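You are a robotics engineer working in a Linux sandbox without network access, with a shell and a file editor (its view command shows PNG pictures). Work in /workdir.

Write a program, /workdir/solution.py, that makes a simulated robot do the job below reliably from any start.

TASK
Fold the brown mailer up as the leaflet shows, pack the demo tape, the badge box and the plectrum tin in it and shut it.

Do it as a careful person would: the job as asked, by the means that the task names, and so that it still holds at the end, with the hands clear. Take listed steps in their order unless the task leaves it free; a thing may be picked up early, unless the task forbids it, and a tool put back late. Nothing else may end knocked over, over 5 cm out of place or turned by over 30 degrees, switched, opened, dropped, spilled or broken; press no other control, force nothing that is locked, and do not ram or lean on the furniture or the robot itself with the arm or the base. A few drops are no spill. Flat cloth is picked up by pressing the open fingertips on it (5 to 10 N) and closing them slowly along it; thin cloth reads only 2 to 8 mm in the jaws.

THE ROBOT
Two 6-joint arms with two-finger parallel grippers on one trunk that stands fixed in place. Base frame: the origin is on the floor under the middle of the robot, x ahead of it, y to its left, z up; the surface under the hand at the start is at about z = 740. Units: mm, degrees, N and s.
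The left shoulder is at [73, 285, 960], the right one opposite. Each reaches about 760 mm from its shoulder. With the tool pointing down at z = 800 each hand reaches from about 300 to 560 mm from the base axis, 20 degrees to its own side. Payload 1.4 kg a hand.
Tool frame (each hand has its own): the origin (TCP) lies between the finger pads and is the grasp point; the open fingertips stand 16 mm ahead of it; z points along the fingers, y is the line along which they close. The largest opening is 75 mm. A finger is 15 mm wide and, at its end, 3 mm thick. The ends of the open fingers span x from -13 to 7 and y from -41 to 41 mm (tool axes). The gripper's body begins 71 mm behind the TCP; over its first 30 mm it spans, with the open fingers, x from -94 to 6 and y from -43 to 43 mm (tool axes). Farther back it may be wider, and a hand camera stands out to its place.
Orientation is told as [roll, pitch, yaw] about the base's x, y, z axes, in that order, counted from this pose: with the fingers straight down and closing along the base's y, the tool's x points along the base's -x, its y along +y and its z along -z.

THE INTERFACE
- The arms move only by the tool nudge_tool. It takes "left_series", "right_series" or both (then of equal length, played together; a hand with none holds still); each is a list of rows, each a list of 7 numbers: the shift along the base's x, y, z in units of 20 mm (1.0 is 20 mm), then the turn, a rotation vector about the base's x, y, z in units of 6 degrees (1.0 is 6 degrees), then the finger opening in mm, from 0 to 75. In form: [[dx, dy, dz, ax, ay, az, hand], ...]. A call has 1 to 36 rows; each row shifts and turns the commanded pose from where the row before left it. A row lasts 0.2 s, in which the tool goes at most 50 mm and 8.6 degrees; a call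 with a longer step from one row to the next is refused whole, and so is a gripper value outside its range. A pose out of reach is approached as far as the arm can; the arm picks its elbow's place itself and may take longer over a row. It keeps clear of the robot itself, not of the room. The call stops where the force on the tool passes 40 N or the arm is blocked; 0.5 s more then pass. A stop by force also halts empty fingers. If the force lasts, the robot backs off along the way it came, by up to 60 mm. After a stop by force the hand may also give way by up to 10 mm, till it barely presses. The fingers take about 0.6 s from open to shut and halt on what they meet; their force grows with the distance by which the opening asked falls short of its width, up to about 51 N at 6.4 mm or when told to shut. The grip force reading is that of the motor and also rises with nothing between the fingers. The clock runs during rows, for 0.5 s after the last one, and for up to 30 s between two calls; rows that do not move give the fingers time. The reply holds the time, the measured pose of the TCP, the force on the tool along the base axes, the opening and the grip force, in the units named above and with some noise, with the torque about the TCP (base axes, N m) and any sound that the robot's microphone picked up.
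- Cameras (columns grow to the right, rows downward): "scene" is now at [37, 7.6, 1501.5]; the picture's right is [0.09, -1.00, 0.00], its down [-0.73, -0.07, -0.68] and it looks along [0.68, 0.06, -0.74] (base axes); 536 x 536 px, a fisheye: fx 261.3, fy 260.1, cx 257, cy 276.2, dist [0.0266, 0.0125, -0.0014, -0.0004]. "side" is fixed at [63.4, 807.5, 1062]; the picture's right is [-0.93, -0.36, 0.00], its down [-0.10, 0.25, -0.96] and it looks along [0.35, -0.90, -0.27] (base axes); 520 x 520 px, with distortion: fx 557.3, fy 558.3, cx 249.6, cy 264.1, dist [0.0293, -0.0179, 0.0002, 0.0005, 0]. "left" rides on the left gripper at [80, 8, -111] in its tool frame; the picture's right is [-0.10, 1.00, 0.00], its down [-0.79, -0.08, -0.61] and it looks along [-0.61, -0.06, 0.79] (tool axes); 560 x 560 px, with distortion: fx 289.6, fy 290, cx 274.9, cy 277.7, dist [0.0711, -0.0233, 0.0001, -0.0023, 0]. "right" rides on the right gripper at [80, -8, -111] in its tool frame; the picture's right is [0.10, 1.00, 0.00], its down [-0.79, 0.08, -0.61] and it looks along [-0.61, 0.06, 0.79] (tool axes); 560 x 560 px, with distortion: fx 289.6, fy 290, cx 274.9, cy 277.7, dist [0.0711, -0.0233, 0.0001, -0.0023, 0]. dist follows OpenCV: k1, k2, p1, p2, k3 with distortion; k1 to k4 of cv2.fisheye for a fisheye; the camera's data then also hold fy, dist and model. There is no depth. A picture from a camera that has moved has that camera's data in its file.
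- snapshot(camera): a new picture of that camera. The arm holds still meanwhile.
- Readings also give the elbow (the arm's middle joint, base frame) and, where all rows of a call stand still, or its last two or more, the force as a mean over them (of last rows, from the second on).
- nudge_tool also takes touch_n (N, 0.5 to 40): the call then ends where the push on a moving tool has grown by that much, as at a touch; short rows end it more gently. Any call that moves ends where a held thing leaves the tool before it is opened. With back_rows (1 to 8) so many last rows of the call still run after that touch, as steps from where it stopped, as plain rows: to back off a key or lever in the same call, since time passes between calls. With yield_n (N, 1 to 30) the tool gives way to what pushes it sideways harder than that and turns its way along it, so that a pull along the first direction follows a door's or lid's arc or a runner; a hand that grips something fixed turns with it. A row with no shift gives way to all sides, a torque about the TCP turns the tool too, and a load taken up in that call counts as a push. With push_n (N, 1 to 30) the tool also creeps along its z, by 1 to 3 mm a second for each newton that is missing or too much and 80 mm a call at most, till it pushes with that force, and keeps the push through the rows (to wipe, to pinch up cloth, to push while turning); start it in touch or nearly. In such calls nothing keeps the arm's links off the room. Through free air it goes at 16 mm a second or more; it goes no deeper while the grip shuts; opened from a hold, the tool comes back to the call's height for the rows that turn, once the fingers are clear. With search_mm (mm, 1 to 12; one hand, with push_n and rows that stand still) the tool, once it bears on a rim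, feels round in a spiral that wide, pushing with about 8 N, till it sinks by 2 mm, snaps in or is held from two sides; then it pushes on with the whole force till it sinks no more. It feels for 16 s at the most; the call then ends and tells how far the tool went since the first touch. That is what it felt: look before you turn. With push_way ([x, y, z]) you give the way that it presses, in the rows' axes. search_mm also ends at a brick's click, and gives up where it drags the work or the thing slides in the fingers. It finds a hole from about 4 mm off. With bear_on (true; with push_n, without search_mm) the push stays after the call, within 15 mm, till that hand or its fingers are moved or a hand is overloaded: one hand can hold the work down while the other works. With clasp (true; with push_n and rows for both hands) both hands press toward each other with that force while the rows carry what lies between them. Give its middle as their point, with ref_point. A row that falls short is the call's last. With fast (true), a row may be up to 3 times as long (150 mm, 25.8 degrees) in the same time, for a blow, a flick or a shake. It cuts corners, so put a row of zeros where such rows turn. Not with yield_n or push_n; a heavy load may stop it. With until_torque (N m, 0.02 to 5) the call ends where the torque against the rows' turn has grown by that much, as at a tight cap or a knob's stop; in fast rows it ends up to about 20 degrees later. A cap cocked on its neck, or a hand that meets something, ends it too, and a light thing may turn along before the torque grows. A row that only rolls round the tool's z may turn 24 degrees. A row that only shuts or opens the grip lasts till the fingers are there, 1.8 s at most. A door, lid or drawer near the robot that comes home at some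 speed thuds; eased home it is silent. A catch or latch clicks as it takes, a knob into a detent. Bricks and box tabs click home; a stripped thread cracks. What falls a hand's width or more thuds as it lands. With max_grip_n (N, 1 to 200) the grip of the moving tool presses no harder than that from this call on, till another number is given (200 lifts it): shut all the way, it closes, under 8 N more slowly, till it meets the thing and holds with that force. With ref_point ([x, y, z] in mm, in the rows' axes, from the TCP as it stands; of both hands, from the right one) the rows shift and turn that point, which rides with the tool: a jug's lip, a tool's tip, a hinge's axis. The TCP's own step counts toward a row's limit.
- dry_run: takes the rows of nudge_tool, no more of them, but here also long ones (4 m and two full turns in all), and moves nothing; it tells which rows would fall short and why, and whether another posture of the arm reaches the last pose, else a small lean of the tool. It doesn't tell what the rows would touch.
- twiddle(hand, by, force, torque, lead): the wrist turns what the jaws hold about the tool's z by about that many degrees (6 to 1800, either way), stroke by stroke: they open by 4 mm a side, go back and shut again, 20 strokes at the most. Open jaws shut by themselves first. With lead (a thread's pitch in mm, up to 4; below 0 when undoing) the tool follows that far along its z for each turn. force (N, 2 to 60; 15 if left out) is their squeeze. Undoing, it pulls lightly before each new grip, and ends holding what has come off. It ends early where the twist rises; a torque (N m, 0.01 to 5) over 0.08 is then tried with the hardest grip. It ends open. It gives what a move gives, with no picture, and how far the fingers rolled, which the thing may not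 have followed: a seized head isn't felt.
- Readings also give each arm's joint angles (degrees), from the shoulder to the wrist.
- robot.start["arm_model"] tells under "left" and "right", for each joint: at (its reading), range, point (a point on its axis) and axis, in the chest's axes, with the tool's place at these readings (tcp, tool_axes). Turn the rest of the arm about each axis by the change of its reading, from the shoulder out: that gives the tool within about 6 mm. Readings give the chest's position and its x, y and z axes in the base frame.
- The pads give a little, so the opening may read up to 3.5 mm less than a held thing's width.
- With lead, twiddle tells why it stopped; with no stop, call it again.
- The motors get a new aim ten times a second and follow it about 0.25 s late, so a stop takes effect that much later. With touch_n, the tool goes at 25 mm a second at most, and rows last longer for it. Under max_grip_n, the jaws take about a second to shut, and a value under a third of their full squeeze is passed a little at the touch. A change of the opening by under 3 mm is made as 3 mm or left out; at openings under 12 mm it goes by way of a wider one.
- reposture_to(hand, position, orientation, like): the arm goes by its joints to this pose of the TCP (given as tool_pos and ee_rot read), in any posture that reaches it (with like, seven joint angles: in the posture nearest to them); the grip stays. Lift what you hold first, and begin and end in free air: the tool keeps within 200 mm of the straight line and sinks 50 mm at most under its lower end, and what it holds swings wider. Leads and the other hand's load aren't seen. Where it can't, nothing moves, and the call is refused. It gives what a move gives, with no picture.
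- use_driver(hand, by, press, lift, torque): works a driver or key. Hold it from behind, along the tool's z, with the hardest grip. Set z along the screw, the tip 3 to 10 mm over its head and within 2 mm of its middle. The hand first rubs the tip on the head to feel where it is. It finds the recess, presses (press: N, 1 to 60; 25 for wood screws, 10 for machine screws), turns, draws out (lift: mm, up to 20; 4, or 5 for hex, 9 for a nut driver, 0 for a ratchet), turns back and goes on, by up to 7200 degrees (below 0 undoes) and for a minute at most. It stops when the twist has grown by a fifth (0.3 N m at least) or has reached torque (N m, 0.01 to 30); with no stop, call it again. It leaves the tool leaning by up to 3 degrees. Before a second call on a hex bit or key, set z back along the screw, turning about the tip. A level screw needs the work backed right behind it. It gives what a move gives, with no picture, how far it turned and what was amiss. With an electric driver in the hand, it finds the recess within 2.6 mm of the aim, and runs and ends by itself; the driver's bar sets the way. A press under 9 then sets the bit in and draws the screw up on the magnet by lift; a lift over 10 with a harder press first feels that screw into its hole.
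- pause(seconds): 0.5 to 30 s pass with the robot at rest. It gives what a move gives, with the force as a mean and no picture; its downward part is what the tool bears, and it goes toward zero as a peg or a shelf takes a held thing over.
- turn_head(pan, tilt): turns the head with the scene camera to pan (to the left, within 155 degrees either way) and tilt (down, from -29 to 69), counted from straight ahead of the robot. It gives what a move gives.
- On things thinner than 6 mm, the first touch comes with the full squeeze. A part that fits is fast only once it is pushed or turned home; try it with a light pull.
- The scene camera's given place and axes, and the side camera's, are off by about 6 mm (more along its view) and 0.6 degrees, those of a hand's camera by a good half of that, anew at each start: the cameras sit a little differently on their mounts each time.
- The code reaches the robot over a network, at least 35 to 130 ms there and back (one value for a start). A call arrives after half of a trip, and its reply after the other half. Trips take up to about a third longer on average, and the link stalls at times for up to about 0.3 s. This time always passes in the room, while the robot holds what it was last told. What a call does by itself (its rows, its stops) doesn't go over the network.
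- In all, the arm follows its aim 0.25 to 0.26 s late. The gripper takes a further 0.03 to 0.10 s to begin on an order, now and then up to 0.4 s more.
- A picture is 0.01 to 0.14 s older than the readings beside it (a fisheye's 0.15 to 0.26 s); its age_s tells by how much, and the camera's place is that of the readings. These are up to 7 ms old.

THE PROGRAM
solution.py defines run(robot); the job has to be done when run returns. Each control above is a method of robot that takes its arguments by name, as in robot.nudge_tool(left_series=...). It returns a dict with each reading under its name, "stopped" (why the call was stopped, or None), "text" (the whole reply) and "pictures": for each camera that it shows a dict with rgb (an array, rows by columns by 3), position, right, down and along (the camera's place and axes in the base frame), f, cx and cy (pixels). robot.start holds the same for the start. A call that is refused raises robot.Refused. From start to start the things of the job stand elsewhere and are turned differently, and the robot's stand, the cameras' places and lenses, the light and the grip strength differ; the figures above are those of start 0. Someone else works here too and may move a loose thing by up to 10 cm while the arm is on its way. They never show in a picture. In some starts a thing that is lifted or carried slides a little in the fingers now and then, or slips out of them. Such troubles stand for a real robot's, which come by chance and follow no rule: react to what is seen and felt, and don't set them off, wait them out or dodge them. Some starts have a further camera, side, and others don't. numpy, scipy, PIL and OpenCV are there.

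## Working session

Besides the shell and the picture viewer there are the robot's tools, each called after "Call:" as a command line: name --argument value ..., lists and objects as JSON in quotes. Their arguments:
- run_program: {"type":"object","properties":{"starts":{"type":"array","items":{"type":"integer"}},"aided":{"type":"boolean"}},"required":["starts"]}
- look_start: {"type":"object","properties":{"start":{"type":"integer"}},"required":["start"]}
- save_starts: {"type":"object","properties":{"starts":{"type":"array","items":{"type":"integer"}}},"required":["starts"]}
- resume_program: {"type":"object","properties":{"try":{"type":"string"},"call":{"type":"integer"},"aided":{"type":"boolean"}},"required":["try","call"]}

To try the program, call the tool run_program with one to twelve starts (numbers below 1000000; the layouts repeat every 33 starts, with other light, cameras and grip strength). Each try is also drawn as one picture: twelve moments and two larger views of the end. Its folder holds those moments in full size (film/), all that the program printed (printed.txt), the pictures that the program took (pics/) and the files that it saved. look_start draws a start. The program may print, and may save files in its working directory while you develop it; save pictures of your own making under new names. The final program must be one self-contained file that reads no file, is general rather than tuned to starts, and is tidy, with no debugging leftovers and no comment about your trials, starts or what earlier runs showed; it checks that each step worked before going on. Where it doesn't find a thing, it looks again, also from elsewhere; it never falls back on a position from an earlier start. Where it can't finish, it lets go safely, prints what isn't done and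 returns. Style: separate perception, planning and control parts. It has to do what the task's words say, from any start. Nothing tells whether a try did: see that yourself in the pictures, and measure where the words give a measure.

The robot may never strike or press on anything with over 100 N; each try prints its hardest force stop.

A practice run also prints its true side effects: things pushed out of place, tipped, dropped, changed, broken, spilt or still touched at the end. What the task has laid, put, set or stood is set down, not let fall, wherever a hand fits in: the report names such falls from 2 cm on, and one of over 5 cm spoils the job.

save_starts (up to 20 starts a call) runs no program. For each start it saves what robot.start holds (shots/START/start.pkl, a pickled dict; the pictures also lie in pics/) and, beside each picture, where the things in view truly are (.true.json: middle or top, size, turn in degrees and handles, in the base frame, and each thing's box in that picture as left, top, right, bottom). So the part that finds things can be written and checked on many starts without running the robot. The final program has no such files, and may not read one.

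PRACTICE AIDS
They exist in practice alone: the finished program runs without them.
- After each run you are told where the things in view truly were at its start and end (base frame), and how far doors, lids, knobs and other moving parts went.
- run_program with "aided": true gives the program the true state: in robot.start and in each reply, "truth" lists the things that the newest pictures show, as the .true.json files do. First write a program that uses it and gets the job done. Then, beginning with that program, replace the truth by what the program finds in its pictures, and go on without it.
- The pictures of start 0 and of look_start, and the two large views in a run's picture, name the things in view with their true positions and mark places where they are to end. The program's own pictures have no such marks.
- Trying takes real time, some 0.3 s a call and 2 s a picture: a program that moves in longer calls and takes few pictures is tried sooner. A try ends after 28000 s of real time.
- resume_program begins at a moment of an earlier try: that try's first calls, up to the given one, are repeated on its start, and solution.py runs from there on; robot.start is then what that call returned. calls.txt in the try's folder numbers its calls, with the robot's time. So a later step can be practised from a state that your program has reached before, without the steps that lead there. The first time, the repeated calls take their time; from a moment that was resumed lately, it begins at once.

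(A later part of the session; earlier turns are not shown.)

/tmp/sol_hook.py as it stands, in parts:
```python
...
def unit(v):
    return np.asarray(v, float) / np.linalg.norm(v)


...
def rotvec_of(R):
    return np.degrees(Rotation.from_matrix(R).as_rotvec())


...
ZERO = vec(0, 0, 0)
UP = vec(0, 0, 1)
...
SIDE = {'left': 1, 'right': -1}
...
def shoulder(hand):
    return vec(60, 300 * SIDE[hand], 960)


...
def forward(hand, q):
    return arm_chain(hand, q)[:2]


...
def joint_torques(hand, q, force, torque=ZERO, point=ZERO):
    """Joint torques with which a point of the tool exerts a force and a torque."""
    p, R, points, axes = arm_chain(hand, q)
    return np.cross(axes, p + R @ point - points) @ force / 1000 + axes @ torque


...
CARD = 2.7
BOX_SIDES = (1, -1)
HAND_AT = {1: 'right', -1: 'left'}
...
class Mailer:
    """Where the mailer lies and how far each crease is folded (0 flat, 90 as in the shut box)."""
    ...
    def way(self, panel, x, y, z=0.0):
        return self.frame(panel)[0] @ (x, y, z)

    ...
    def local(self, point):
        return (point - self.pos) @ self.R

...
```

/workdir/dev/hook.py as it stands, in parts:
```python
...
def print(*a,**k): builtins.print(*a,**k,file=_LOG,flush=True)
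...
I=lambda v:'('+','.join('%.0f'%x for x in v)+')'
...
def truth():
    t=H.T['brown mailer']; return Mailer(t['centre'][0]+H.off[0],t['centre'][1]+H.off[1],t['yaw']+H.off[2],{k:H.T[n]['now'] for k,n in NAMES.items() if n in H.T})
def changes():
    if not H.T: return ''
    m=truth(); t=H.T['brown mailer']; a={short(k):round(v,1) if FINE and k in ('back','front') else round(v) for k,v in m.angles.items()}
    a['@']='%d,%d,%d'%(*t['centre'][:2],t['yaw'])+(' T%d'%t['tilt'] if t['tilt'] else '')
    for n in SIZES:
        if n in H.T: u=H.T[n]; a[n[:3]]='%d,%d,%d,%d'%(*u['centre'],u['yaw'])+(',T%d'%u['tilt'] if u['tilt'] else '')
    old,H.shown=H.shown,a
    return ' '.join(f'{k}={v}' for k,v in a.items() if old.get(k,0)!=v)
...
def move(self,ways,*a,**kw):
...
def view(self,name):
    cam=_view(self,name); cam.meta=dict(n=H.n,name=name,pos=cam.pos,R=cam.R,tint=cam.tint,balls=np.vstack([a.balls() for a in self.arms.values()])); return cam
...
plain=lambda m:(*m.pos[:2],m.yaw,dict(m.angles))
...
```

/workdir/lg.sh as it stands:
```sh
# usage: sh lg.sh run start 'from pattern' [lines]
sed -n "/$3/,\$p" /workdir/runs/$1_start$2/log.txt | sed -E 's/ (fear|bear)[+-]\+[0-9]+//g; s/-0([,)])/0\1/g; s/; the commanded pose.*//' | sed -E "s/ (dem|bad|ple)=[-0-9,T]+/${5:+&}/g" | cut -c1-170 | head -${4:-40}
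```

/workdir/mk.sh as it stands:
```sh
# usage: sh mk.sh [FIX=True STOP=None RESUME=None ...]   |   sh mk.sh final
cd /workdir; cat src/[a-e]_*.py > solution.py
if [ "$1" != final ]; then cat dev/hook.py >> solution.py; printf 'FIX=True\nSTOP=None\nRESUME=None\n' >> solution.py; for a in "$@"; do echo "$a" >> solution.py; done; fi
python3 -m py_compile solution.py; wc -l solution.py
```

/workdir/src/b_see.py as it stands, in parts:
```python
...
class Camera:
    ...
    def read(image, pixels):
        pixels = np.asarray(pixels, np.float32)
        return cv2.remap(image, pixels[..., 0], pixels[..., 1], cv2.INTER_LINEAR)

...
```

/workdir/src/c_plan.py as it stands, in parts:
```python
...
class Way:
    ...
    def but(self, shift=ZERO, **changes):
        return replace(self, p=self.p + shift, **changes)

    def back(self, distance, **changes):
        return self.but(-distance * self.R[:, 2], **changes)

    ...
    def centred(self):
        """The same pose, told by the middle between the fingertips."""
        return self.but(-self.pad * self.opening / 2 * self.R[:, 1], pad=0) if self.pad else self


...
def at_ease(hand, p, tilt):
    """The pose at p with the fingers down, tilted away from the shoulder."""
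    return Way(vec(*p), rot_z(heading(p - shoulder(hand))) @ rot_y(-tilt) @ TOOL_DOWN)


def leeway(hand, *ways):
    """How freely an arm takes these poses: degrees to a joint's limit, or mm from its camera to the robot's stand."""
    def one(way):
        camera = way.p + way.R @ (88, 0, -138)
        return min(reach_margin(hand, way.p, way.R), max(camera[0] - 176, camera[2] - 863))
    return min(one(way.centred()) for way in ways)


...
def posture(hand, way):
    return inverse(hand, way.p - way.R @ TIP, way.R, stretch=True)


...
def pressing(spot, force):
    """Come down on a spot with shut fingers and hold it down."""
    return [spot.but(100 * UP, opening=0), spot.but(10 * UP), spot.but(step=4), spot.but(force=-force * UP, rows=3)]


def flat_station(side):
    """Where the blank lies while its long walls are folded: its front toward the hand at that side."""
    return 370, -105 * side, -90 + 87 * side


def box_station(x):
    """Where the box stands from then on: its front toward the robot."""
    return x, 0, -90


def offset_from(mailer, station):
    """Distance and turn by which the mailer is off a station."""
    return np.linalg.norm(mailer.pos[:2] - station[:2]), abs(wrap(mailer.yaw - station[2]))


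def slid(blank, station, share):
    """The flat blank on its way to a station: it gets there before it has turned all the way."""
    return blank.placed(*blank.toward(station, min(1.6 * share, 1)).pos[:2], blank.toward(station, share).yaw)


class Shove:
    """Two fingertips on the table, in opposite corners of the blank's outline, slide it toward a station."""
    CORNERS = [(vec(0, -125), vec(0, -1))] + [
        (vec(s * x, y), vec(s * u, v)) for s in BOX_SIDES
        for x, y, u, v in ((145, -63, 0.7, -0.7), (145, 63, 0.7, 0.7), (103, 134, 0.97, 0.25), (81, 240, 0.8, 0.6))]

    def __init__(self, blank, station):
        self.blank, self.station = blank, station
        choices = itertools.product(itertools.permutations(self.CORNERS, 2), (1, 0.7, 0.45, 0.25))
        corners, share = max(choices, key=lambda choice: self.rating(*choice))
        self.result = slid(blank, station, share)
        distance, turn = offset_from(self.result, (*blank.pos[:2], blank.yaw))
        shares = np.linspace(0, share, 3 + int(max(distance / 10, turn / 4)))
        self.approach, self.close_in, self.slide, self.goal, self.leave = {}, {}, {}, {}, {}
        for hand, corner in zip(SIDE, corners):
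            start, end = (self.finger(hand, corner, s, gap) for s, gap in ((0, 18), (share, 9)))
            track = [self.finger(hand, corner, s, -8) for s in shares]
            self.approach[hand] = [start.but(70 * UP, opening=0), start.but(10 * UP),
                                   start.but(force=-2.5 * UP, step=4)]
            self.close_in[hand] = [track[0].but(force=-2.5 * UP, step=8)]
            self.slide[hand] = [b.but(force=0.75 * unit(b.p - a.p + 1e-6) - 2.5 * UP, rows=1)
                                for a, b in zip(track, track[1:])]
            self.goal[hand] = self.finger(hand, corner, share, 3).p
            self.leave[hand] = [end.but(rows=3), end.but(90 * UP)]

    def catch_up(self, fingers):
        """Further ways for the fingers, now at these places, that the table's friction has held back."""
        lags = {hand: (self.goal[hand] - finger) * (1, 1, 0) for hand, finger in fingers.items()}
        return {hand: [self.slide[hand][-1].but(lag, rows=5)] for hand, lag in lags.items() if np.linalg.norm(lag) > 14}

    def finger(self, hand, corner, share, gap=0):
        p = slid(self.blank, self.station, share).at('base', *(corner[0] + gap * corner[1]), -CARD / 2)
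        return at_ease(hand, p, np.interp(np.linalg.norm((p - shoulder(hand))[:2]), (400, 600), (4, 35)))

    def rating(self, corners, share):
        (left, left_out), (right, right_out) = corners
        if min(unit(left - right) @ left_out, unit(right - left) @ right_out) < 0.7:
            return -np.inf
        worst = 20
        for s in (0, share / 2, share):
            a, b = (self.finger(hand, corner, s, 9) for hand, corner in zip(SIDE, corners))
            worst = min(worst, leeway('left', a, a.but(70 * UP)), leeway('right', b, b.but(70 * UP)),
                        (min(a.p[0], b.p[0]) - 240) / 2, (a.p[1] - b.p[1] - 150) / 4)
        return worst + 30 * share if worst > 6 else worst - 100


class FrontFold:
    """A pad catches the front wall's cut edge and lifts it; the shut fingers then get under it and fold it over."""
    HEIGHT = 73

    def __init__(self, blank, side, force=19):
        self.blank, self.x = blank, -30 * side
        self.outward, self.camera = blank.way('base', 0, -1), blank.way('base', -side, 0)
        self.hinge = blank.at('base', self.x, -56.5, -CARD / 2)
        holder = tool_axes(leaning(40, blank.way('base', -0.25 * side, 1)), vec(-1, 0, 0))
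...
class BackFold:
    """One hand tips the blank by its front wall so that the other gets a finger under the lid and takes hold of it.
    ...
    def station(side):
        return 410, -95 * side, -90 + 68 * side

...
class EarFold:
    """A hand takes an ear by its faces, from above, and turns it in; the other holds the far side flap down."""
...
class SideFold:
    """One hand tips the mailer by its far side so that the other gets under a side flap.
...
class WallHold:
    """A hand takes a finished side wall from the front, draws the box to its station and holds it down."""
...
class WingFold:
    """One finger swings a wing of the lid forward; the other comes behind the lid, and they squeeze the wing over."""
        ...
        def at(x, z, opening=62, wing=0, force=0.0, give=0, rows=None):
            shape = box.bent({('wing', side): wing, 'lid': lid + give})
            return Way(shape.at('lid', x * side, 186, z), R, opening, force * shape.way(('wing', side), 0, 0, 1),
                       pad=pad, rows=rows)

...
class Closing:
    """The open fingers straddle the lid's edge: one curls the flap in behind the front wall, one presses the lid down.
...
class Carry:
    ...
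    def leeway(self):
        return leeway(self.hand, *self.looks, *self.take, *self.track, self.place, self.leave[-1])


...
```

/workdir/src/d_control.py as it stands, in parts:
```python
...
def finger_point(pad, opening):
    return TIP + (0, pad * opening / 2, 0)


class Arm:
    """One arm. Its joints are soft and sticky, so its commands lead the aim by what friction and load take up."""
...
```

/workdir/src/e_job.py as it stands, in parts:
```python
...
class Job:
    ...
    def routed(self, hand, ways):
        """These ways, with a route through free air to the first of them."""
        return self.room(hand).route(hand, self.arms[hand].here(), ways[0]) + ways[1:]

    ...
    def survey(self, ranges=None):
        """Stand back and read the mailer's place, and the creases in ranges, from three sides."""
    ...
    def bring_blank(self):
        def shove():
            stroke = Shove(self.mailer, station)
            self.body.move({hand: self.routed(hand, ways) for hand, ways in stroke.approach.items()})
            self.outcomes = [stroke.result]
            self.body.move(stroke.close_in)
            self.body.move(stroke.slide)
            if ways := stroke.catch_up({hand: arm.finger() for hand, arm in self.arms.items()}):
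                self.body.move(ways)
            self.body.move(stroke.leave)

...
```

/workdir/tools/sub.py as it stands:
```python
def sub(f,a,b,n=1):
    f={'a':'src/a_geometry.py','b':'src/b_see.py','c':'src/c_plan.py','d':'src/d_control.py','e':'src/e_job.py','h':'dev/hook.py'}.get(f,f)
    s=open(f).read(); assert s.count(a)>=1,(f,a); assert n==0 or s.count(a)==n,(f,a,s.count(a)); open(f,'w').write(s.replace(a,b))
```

```bash
cd /workdir; cp src/c_plan.py tmp/c_plan_corners.py; cp src/e_job.py tmp/e_job_corners.py; python3 - <<'E'
exec(open('tools/sub.py').read())
s=open('src/c_plan.py').read()
a=s.index("class Shove:"); b=s.index("class FrontFold:")
s=s[:a]+'''class Shove:
    """Two fingertips bear on the flat blank and slide it toward a station."""
    SPOTS = [(0, -88), (0, 180), (0, 262), *((s * x, y) for s in BOX_SIDES for x, y in ((60, -88), (125, 0), (200, 0)))]

    def __init__(self, blank, station):
        self.blank, self.station = blank, station
        choices = itertools.product(itertools.permutations(self.SPOTS, 2), (1, 0.7, 0.45, 0.25))
        spots, share = max(choices, key=lambda choice: self.rating(*choice))
        self.result = slid(blank, station, share)
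        distance, turn = offset_from(self.result, (*blank.pos[:2], blank.yaw))
        shares = np.linspace(0, share, 3 + int(max(distance / 10, turn / 4)))
        self.approach, self.slide, self.leave = {}, {}, {}
        for hand, spot in zip(SIDE, spots):
            track = [self.finger(hand, spot, s) for s in shares]
            self.approach[hand] = pressing(track[0], 3)
            self.slide[hand] = [b.but(force=1.5 * unit(b.p - a.p + 1e-6) - 3 * UP, rows=1)
                                for a, b in zip(track, track[1:])]
            self.leave[hand] = [track[-1].but(force=-3 * UP, rows=2), track[-1].but(15 * UP, step=8), track[-1].but(90 * UP)]

    def catch_up(self, fingers):
        """Further ways for the fingers, now at these places, that friction has held back."""
        lags = {hand: (self.slide[hand][-1].p - finger) * (1, 1, 0) for hand, finger in fingers.items()}
        return {hand: [self.slide[hand][-1].but(lag, rows=5)] for hand, lag in lags.items() if np.linalg.norm(lag) > 14}

    def finger(self, hand, spot, share):
        p = slid(self.blank, self.station, share).at('base', *spot, CARD / 2)
        return at_ease(hand, p, np.interp(np.linalg.norm((p - shoulder(hand))[:2]), (400, 600), (4, 35)))

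    def rating(self, spots, share):
        worst = 20
        for s in (0, share / 2, share):
            a, b = (self.finger(hand, spot, s) for hand, spot in zip(SIDE, spots))
            worst = min(worst, leeway('left', a, a.but(100 * UP)), leeway('right', b, b.but(100 * UP)),
                        (min(a.p[0], b.p[0]) - 240) / 2, (a.p[1] - b.p[1] - 150) / 4)
        return worst + 30 * share + math.dist(*spots) / 40 if worst > 6 else worst - 100


'''+s[b:]
open('src/c_plan.py','w').write(s)
sub('e',"            self.body.move(stroke.close_in)\n","")
E
sh mk.sh "RESUME='079'" "STOP='fold the back wall'"
```

```text
2309 solution.py
```

Call:
resume_program --try "079_start7" --call 107 --aided true

```text
start 7: the program ran to its end; ended at 254 s after 45 calls; force stops 0; side effects: none; picture: runs/080_start7/film.png
truly, at the start (base frame, mm): brown mailer middle [419.0, 142.0, 741.0], turned -132.0 degrees; demo tape middle [341.0, 376.0, 775.0], turned -97.0 degrees; brown mailer inside top [422.0, 139.0, 743.0], turned -132.0 degrees; badge box middle [549.0, -192.0, 749.0], turned 79.0 degrees; plectrum tin middle [415.0, -286.0, 748.0], turned 51.0 degrees; brown mailer front wall middle [350.0, 204.0, 741.0], turned to 0.0 degrees (shut 90.0, open 0.0); brown mailer right inner wall middle [281.0, -12.0, 741.0], turned to 0.0 degrees (shut 90.0, open 0.0); brown mailer right wall top middle [307.0, 17.0, 741.0], turned to 0.0 degrees (shut 90.0, open 0.0); brown mailer right front ear middle [275.0, 119.0, 741.0], turned to -0.0 degrees (shut 90.0, open 0.0); brown mailer right back ear middle [412.0, -3.0, 741.0], turned to 0.0 degrees (shut 90.0, open 0.0); brown mailer left front ear middle [426.0, 287.0, 741.0], turned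 to -0.0 degrees (shut 90.0, open 0.0); brown mailer right outer wall middle [334.0, 47.0, 741.0], turned to -0.0 degrees (shut 90.0, open 0.0); brown mailer right lid wing middle [484.0, -60.0, 741.0], turned to 0.0 degrees (shut 90.0, open 0.0); brown mailer left outer wall middle [504.0, 237.0, 741.0], turned to -0.0 degrees (shut 90.0, open 0.0); brown mailer back wall middle [488.0, 80.0, 741.0], turned to -0.0 degrees (shut 90.0, open 0.0); brown mailer left wall top middle [531.0, 266.0, 741.0], turned to 0.0 degrees (shut 90.0, open 0.0)
truly, at the end (base frame, mm): brown mailer middle [378.0, 106.0, 741.0], turned -170.0 degrees; demo tape middle [335.0, 469.0, 775.0], turned -45.0 degrees; brown mailer inside top [378.0, 102.0, 743.0], turned -170.0 degrees; badge box middle [534.0, -473.0, 749.0], turned 0.0 degrees; plectrum tin middle [412.0, -475.0, 748.0], turned 0.0 degrees; brown mailer front wall middle [368.0, 162.0, 778.0], turned to 90.3 degrees (shut 90.0, open 0.0); brown mailer right front ear middle [259.0, 158.0, 777.0], turned to -36.2 degrees (shut 90.0, open 0.0); brown mailer left front ear middle [472.0, 195.0, 777.0], turned to -36.2 degrees (shut 90.0, open 0.0)
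truly, parts that move: brown mailer front wall turns from 90 (shut) to 0 (open) degrees: 0 at the start, 0 to 158.8 on the way, 90.3 at the end; brown mailer right inner wall turns from 90 (shut) to 0 (open) degrees: 0 at the start, 0 to 0 on the way, -0 at the end; brown mailer right wall top turns from 90 (shut) to 0 (open) degrees: 0 at the start, 0 to 0 on the way, -0 at the end; brown mailer right front ear turns from 90 (shut) to 0 (open) degrees: -0 at the start, -69.9 to 0.1 on the way, -36.2 at the end; brown mailer right back ear turns from 90 (shut) to 0 (open) degrees: 0 at the start, 0 to 0.1 on the way, 0.1 at the end; brown mailer left front ear turns from 90 (shut) to 0 (open) degrees: -0 at the start, -69.9 to 0.1 on the way, -36.2 at the end; brown mailer right outer wall turns from 90 (shut) to 0 (open) degrees: -0 at the start, -0 to 0.1 on the way, 0 at the end; brown mailer right lid wing turns from 90 (shut) to 0 (open) degrees: 0 at the start, 0 to 0.1 on the way, 0.1 at the end
```

```bash
cd /workdir; sh lg.sh 080 7 'resumed' 24
```

```text
resumed /workdir/runs/079_start7/steps.pkl fold the front wall
== 108 fold the front wall sim 0 real 171
109 approach l(-59,-89,1) F(-1,0,5) e(2,-1,0) r(0,0,0) w0.0 r(-1,263,3) F(-1,0,6) e(0,1,2) r(0,0,0) w0.0 @=419,142,-132 
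110 slide l(-58,-75,1) F(1,-2,2) e(3,-4,0) r(-1,-1,0) w0.0 r(174,193,-1) F(-3,1,2) e(-1,0,-2) r(0,0,0) w0.0 @=417,102,-145 
111 leave l(-61,-73,90) F(-1,0,0) e(0,-1,-1) r(0,0,0) w0.0 r(177,194,90) F(2,0,-1) e(2,1,-1) r(0,0,0) w0.0  
115 SURVEY 726/751=0.97 0.3s d (1,1,0)  
116 approach l(60,-90,1) F(-1,0,6) e(2,-1,0) r(0,0,0) w0.0 r(1,262,3) F(0,1,7) e(1,0,2) r(0,0,0) w0.0  
117 slide l(55,-110,2) F(3,0,3) e(3,-2,0) r(-1,0,0) w0.0 r(90,245,-1) F(-3,1,2) e(5,0,-2) r(0,-1,0) w0.0 @=389,103,-162 
118 leave l(53,-107,91) F(0,0,-1) e(1,1,0) r(0,0,0) w0.0 r(87,246,91) F(1,0,-2) e(3,0,-1) r(0,0,0) w0.0  
122 SURVEY 686/757=0.91 0.1s d (0,1,0)  
123 approach l(62,-89,1) F(-1,0,5) e(2,0,0) r(-1,0,0) w0.0 r(1,262,2) F(0,0,6) e(1,0,0) r(0,0,0) w0.0  
124 slide l(57,-97,2) F(0,0,1) e(2,-2,1) r(-1,0,0) w0.0 r(35,259,2) F(-3,1,3) e(-3,-1,0) r(0,1,0) w0.0 @=377,106,-170 
125 leave l(56,-95,92) F(0,0,-1) e(1,0,1) r(0,0,0) w0.0 r(38,261,90) F(-1,-1,-1) e(0,0,-1) r(0,0,0) w0.0  
129 SURVEY 668/723=0.92 0.1s d (1,-1,0)  
130 attempt r(-24,12,-4) F(1,2,23) e(7,3,-6) r(1,-1,0) w0.0  
133 GLANCE 345/423=0.82 0.1s d (2,-2,0)  
134 approach l(28,-105,88) F(-2,0,0) e(-1,0,3) r(0,0,0) w75.0  
135 catch l(29,-127,-1) F(2,-6,0) e(1,1,1) r(0,0,0) w75.0  
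136 lift l(19,-86,44) F(-1,1,0) e(-9,30,5) r(5,1,-1) w75.0 front=8 
137 start_over l(29,-126,48) F(-1,1,-1) e(0,3,1) r(1,0,0) w75.0 @=378,106,-170 
138 catch l(29,-125,-1) F(1,-8,2) e(-1,3,2) r(0,0,0) w75.0  
139 lift l(28,-107,39) F(1,-5,0) e(-1,9,1) r(2,0,0) w75.0 front=43 
140 start_over l(34,-141,12) F(0,1,-1) e(5,2,1) r(0,-1,0) w75.0 front=18 
141 fold l(31,-115,4) F(-1,-1,-1) e(1,2,1) r(0,0,0) w0.0  
```

```bash
cd /workdir; python3 - <<'E'
exec(open('tools/sub.py').read())
sub('c',"pressing(track[0], 3)","pressing(track[0], 8)")
sub('c',"1.5 * unit(b.p - a.p + 1e-6) - 3 * UP","5 * unit(b.p - a.p + 1e-6) - 8 * UP")
sub('c',"track[-1].but(force=-3 * UP, rows=2)","track[-1].but(force=-8 * UP, rows=2)")
E
sh mk.sh "RESUME='079'" "STOP='fold the back wall'" "Job.fold_front=lambda s:s.bring_blank()"
```

```text
2310 solution.py
```

Call:
resume_program --try "079_start7" --call 107 --aided true

```text
start 7: the program ran to its end; ended at 199 s after 17 calls; force stops 0; side effects: none; picture: runs/081_start7/film.png
truly, at the start (base frame, mm): brown mailer middle [419.0, 142.0, 741.0], turned -132.0 degrees; demo tape middle [341.0, 376.0, 775.0], turned -97.0 degrees; brown mailer inside top [422.0, 139.0, 743.0], turned -132.0 degrees; badge box middle [549.0, -192.0, 749.0], turned 79.0 degrees; plectrum tin middle [415.0, -286.0, 748.0], turned 51.0 degrees; brown mailer front wall middle [350.0, 204.0, 741.0], turned to 0.0 degrees (shut 90.0, open 0.0); brown mailer right inner wall middle [281.0, -12.0, 741.0], turned to 0.0 degrees (shut 90.0, open 0.0); brown mailer right wall top middle [307.0, 17.0, 741.0], turned to 0.0 degrees (shut 90.0, open 0.0); brown mailer right front ear middle [275.0, 119.0, 741.0], turned to -0.0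 degrees (shut 90.0, open 0.0); brown mailer right back ear middle [412.0, -3.0, 741.0], turned to 0.0 degrees (shut 90.0, open 0.0); brown mailer left front ear middle [426.0, 287.0, 741.0], turned to -0.0 degrees (shut 90.0, open 0.0); brown mailer right outer wall middle [334.0, 47.0, 741.0], turned to -0.0 degrees (shut 90.0, open 0.0); brown mailer right lid wing middle [484.0, -60.0, 741.0], turned to 0.0 degrees (shut 90.0, open 0.0); brown mailer left outer wall middle [504.0, 237.0, 741.0], turned to -0.0 degrees (shut 90.0, open 0.0); brown mailer back wall middle [488.0, 80.0, 741.0], turned to -0.0 degrees (shut 90.0, open 0.0); brown mailer left wall top middle [531.0, 266.0, 741.0], turned to 0.0 degrees (shut 90.0, open 0.0)
truly, at the end (base frame, mm): brown mailer middle [376.0, 98.0, 742.0], turned -175.0 degrees; demo tape middle [335.0, 469.0, 775.0], turned -45.0 degrees; brown mailer inside top [376.0, 94.0, 743.0], turned -175.0 degrees; badge box middle [534.0, -473.0, 749.0], turned 0.0 degrees; plectrum tin middle [412.0, -475.0, 748.0], turned 0.0 degrees; brown mailer front wall middle [369.0, 191.0, 741.0], turned to 0.0 degrees (shut 90.0, open 0.0); brown mailer right front ear middle [256.0, 181.0, 742.0], turned to 0.7 degrees (shut 90.0, open 0.0); brown mailer tuck flap middle [398.0, -173.0, 742.0], turned to 0.0 degrees (shut 90.0, open 0.0)
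truly, parts that move: brown mailer front wall turns from 90 (shut) to 0 (open) degrees: 0 at the start, 0 to 0 on the way, 0 at the end; brown mailer right inner wall turns from 90 (shut) to 0 (open) degrees: 0 at the start, -0.1 to 0 on the way, -0.1 at the end; brown mailer right wall top turns from 90 (shut) to 0 (open) degrees: 0 at the start, -0.1 to 0 on the way, -0.1 at the end; brown mailer right front ear turns from 90 (shut) to 0 (open) degrees: -0 at the start, -0 to 0.7 on the way, 0.7 at the end; brown mailer right back ear turns from 90 (shut) to 0 (open) degrees: 0 at the start, 0 to 0 on the way, 0 at the end; brown mailer left front ear turns from 90 (shut) to 0 (open) degrees: -0 at the start, -0 to 0.2 on the way, 0.2 at the end; brown mailer right outer wall turns from 90 (shut) to 0 (open) degrees: -0 at the start, -0 to -0 on the way, 0 at the end; brown mailer right lid wing turns from 90 (shut) to 0 (open) degrees: 0 at the start, 0 to 0.1 on the way, 0.1 at the end
```

```bash
cd /workdir; sh lg.sh 081 7 'resumed' 24
```

```text
resumed /workdir/runs/079_start7/steps.pkl fold the front wall
== 108 fold the front wall sim 0 real 1
109 approach l(-59,-90,1) F(0,0,8) e(1,-1,-1) r(0,0,0) w0.0 r(0,262,1) F(1,-1,8) e(2,0,0) r(0,0,0) w0.0 @=419,142,-132 
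110 slide l(-62,-81,1) F(3,-2,6) e(-8,12,0) r(3,2,0) w0.0 r(84,238,1) F(-3,1,6) e(11,0,-1) r(-1,-2,0) w0.0 @=397,92,-166 
111 shove l(-62,-82,2) F(1,2,4) e(-17,24,0) r(5,3,-1) w0.0  
112 leave l(-52,-93,90) F(1,0,-1) e(2,1,-1) r(0,0,0) w0.0 r(74,239,89) F(1,0,-1) e(2,1,-2) r(0,0,0) w0.0  
116 SURVEY 672/754=0.89 0.1s d (0,0,1)  
117 approach l(63,-88,1) F(0,0,10) e(2,0,-1) r(0,0,0) w0.0 r(-1,261,1) F(0,0,9) e(2,-1,0) r(0,0,0) w0.0  
118 slide l(61,-105,1) F(3,0,8) e(0,-8,0) r(-2,0,0) w0.0 r(18,257,1) F(-5,1,9) e(4,2,-1) r(0,-1,0) w0.0 fear+=1 @=376,98,-175 
119 leave l(61,-99,91) F(1,1,0) e(0,-2,0) r(-1,0,0) w0.0 r(15,257,90) F(0,1,-1) e(1,3,-2) r(0,0,0) w0.0  
123 SURVEY 656/705=0.93 0.1s d (1,0,0)  
== 123 fold the back wall sim 195 real 42
124 pose_both l(19,-303,365) F(-1,-1,1) e(0,1,6) r(0,1,0) w0.0 r(89,494,361) F(0,0,0) e(0,1,3) r(0,1,0) w0.0  
END fear+=1 @=376,98,-175 sim 198 real 46
```

```bash
cd /workdir; python3 - <<'E'
exec(open('tools/sub.py').read())
sub('c',"pressing(track[0], 8)","pressing(track[0], 14)")
sub('c',"5 * unit(b.p - a.p + 1e-6) - 8 * UP","7 * unit(b.p - a.p + 1e-6) - 14 * UP")
sub('c',"track[-1].but(force=-8 * UP, rows=2)","track[-1].but(force=-14 * UP, rows=2)")
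E
cat > tmp/x.py <<'E'
def bb(self):
    stroke=Shove(self.mailer,flat_station(self.side))
    self.body.move({hand: self.routed(hand, ways) for hand, ways in stroke.approach.items()})
    n=len(stroke.slide['left']); print(n,plain(stroke.result)[:3])
    for k in range(0,n,3):
        self.body.move({h:w[k:k+3] for h,w in stroke.slide.items()},settle=0); self.body.view('scene'); m=truth()
        print('   now',*[I(m.local(a.finger())) for a in self.arms.values()],changes())
    self.body.move(stroke.leave); self.survey()
Job.fold_front=bb
E
sh mk.sh "RESUME='079'" "STOP='fold the back wall'" "$(cat tmp/x.py)"
```

```text
2318 solution.py
```

Call:
resume_program --try "079_start7" --call 107 --aided true

```text
start 7: the program ran to its end; ended at 182 s after 6 calls; force stops 0; side effects: none; picture: runs/082_start7/film.png
truly, at the start (base frame, mm): brown mailer middle [419.0, 142.0, 741.0], turned -132.0 degrees; demo tape middle [341.0, 376.0, 775.0], turned -97.0 degrees; brown mailer inside top [422.0, 139.0, 743.0], turned -132.0 degrees; badge box middle [549.0, -192.0, 749.0], turned 79.0 degrees; plectrum tin middle [415.0, -286.0, 748.0], turned 51.0 degrees; brown mailer front wall middle [350.0, 204.0, 741.0], turned to 0.0 degrees (shut 90.0, open 0.0); brown mailer right inner wall middle [281.0, -12.0, 741.0], turned to 0.0 degrees (shut 90.0, open 0.0); brown mailer right wall top middle [307.0, 17.0, 741.0], turned to 0.0 degrees (shut 90.0, open 0.0); brown mailer right front ear middle [275.0, 119.0, 741.0], turned to -0.0 degrees (shut 90.0, open 0.0); brown mailer right back ear middle [412.0, -3.0, 741.0], turned to 0.0 degrees (shut 90.0, open 0.0); brown mailer left front ear middle [426.0, 287.0, 741.0], turned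 to -0.0 degrees (shut 90.0, open 0.0); brown mailer right outer wall middle [334.0, 47.0, 741.0], turned to -0.0 degrees (shut 90.0, open 0.0); brown mailer right lid wing middle [484.0, -60.0, 741.0], turned to 0.0 degrees (shut 90.0, open 0.0); brown mailer left outer wall middle [504.0, 237.0, 741.0], turned to -0.0 degrees (shut 90.0, open 0.0); brown mailer back wall middle [488.0, 80.0, 741.0], turned to -0.0 degrees (shut 90.0, open 0.0); brown mailer left wall top middle [531.0, 266.0, 741.0], turned to 0.0 degrees (shut 90.0, open 0.0)
truly, at the end (base frame, mm): brown mailer middle [404.0, 124.0, 741.0], turned -140.0 degrees; demo tape middle [335.0, 469.0, 775.0], turned -45.0 degrees; brown mailer inside top [407.0, 120.0, 743.0], turned -140.0 degrees; badge box middle [534.0, -473.0, 749.0], turned 0.0 degrees; plectrum tin middle [412.0, -475.0, 748.0], turned 0.0 degrees; brown mailer left front ear middle [430.0, 266.0, 742.0], turned to 0.1 degrees (shut 90.0, open 0.0); brown mailer front wall middle [344.0, 194.0, 741.0], turned to 0.0 degrees (shut 90.0, open 0.0)
truly, parts that move: brown mailer front wall turns from 90 (shut) to 0 (open) degrees: 0 at the start, 0 to 0 on the way, 0 at the end; brown mailer right inner wall turns from 90 (shut) to 0 (open) degrees: 0 at the start, 0 to 0 on the way, 0 at the end; brown mailer right wall top turns from 90 (shut) to 0 (open) degrees: 0 at the start, 0 to 0 on the way, 0 at the end; brown mailer right front ear turns from 90 (shut) to 0 (open) degrees: -0 at the start, -0 to 0.1 on the way, 0.1 at the end; brown mailer right back ear turns from 90 (shut) to 0 (open) degrees: 0 at the start, 0 to 0 on the way, 0 at the end; brown mailer left front ear turns from 90 (shut) to 0 (open) degrees: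 -0 at the start, -0 to 0.1 on the way, 0.1 at the end; brown mailer right outer wall turns from 90 (shut) to 0 (open) degrees: -0 at the start, -0 to -0 on the way, -0 at the end; brown mailer right lid wing turns from 90 (shut) to 0 (open) degrees: 0 at the start, 0 to 0.1 on the way, 0.1 at the end
```

```bash
cd /workdir; sh lg.sh 082 7 'resumed' 24
```

```text
resumed /workdir/runs/079_start7/steps.pkl fold the front wall
== 108 fold the front wall sim 0 real 1
109 approach l(-59,-89,0) F(-1,2,13) e(1,-1,-2) r(0,0,0) w0.0 r(1,261,-1) F(1,-1,15) e(2,-1,-2) r(0,-1,0) w0.0 @=419,142,-132 
13 (np.float64(370.0), np.float64(105.0), np.float64(-177.0))
110 slide l(-59,-84,2) F(0,1,2) e(7,5,1) r(1,-2,-1) w0.0 r(7,262,4) F(0,0,0) e(-6,6,3) r(1,2,0) w0.0 @=404,124,-139  <stopped in row 4 (right hand): the arm was blocked (
GIVING UP fold the front wall stopped in row 4 (right hand): the arm was blocked (hand on something outside)
111 back_out l(-57,-88,60) F(1,0,-2) e(1,0,-2) r(0,0,0) w0.0  
112 back_out r(40,251,47) F(-2,2,-1) e(10,-3,-9) r(-1,-2,0) w0.0 @=404,124,-140 
113 pose_both l(-122,-257,354) F(2,0,-2) e(-1,1,-5) r(0,0,0) w0.0 r(401,352,351) F(0,-1,0) e(8,-2,-8) r(-2,-1,0) w0.0  
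END @=404,124,-140 sim 182 real 24
```

```bash
cd /workdir; grep -B3 'arm was blocked (' runs/079_start1/log.txt | cut -c1-190 | head -5; cat > tmp/t.py <<'E'
exec(open('/workdir/tools/lib.py').read())
np.set_printoptions(precision=1)
def gap(name,hand,way):
    c=way.centred(); q=posture(hand,c); lever=ZERO if way.at is None else way.at-way.p
    give=np.degrees(joint_torques(hand,q,way.force,way.torque+np.cross(lever,way.force)/1000,finger_point(way.pad,way.opening or 0))/Arm.STIFFNESS)
    p0,R0=forward(hand,q); p1,R1=forward(hand,q+give); print(f'{name:22s}',hand[0],'%.0f mm %.1f deg'%(np.linalg.norm(p1-p0),np.linalg.norm(rotvec_of(R1@R0.T))),p1-p0,give)
for side in (1,-1):
    m=Mailer(*flat_station(side)); f=FrontFold(m,side); gap('front hold',HAND_AT[-side],f.hold[-1]); gap('front over',HAND_AT[side],f.fold[-1][-1])
    m=Mailer(*BackFold.station(side),{'front':88}); f=BackFold(m,side); gap('back hold',HAND_AT[side],f.hold[-1]); gap('back over',HAND_AT[-side],f.overfold[-1][-1])
m=Mailer(377,106,-174); gap('front hold 8','right',FrontFold(m,-1).hold[-1])
m=Mailer(*box_station(370),{'front':88,'back':77}); gap('ear hold','left',EarFold(m,'front',1).hold[-1]); f=SideFold(m,-1); gap('push','left',f.push_home[-1][-1]);  gap('setdown','right',f.set_down[-1])
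m=Mailer(*WallHold.STATION,{'front':90,'back':90}); gap('wall hold','left',WallHold(m,-1).hold[-1]); gap('closing hold','left',Closing(m,1).hold[-1]); gap('wing','right',WingFold(m,1).fold[1][0])
s=Shove(Mailer(419,142,-132),flat_station(-1))
for h in SIDE: gap('shove',h,s.slide[h][3])
E
python3 tmp/t.py; grep -h 'arm was blocked (' runs/0[0-7]*/log.txt runs/0[0-7]*/printed.txt 2>/dev/null | grep -o 'blocked (.*' | cut -c1-90 | sort | uniq -c | sort -rn | head
```

```text
front hold             l 142 mm 24.1 deg [-61.5  82.5 -97.7] [ 0.   7.3  4.2 11.2 10.4 -3.3]
front over             r 34 mm 6.3 deg [-11.8  -9.9 -30.1] [ 1.3  3.2  1.3 -1.9  5.8 -1.1]
back hold              r 78 mm 13.4 deg [-54.6 -35.3 -43.2] [ 0.   5.5  3.2  4.3  3.1 -0.9]
back over              l 97 mm 18.7 deg [-46.4  61.3 -59.2] [ 0.   4.3  3.5 10.8 -0.2 -0.7]
front hold             r 142 mm 24.1 deg [-61.5 -82.5 -97.7] [ 0.   7.3  4.2 11.2 10.4 -3.3]
front over             l 34 mm 6.3 deg [-11.8   9.9 -30.1] [ 1.3  3.2  1.3 -1.9  5.8 -1.1]
back hold              l 78 mm 13.4 deg [-54.6  35.3 -43.2] [ 0.   5.5  3.2  4.3  3.1 -0.9]
back over              r 97 mm 18.7 deg [-46.4 -61.3 -59.2] [ 0.   4.3  3.5 10.8 -0.2 -0.7]
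front hold 8           r 140 mm 23.5 deg [-58.6 -80.1 -99.4] [ 0.   7.4  4.2 10.2 11.  -3.3]
ear hold               l 35 mm 5.9 deg [-21.2  15.9 -23.2] [ 0.   3.4  1.9 -0.8  3.8 -0.8]
push                   l 95 mm 17.5 deg [-62.6  47.9 -53.8] [ 0.   5.2  3.2  8.8 -2.4 -0. ]
setdown                r 57 mm 10.7 deg [-41.4 -21.9 -32. ] [ 0.   3.2  2.3  5.  -2.1 -0. ]
wall hold              l 106 mm 21.7 deg [-70.6  47.9 -63.4] [ 0.   4.4  3.3 13.1 -4.5 -1. ]
closing hold           l 82 mm 17.8 deg [-39.9  22.8 -68.2] [ 0.   4.3  2.5 10.8  9.2 -3.7]
wing                   r 13 mm 3.6 deg [6.9 7.2 8.6] [ 0.6 -0.2 -0.6 -2.4 -0.5 -0.3]
shove                  l 35 mm 6.5 deg [ -3.9 -28.7 -18.9] [ 1.5  2.7  0.9 -4.7 -6.4  1.5]
shove                  r 126 mm 23.6 deg [-97.2 -51.1 -62.5] [-0.6  5.8  4.4 13.4  1.5 -0.4]
```

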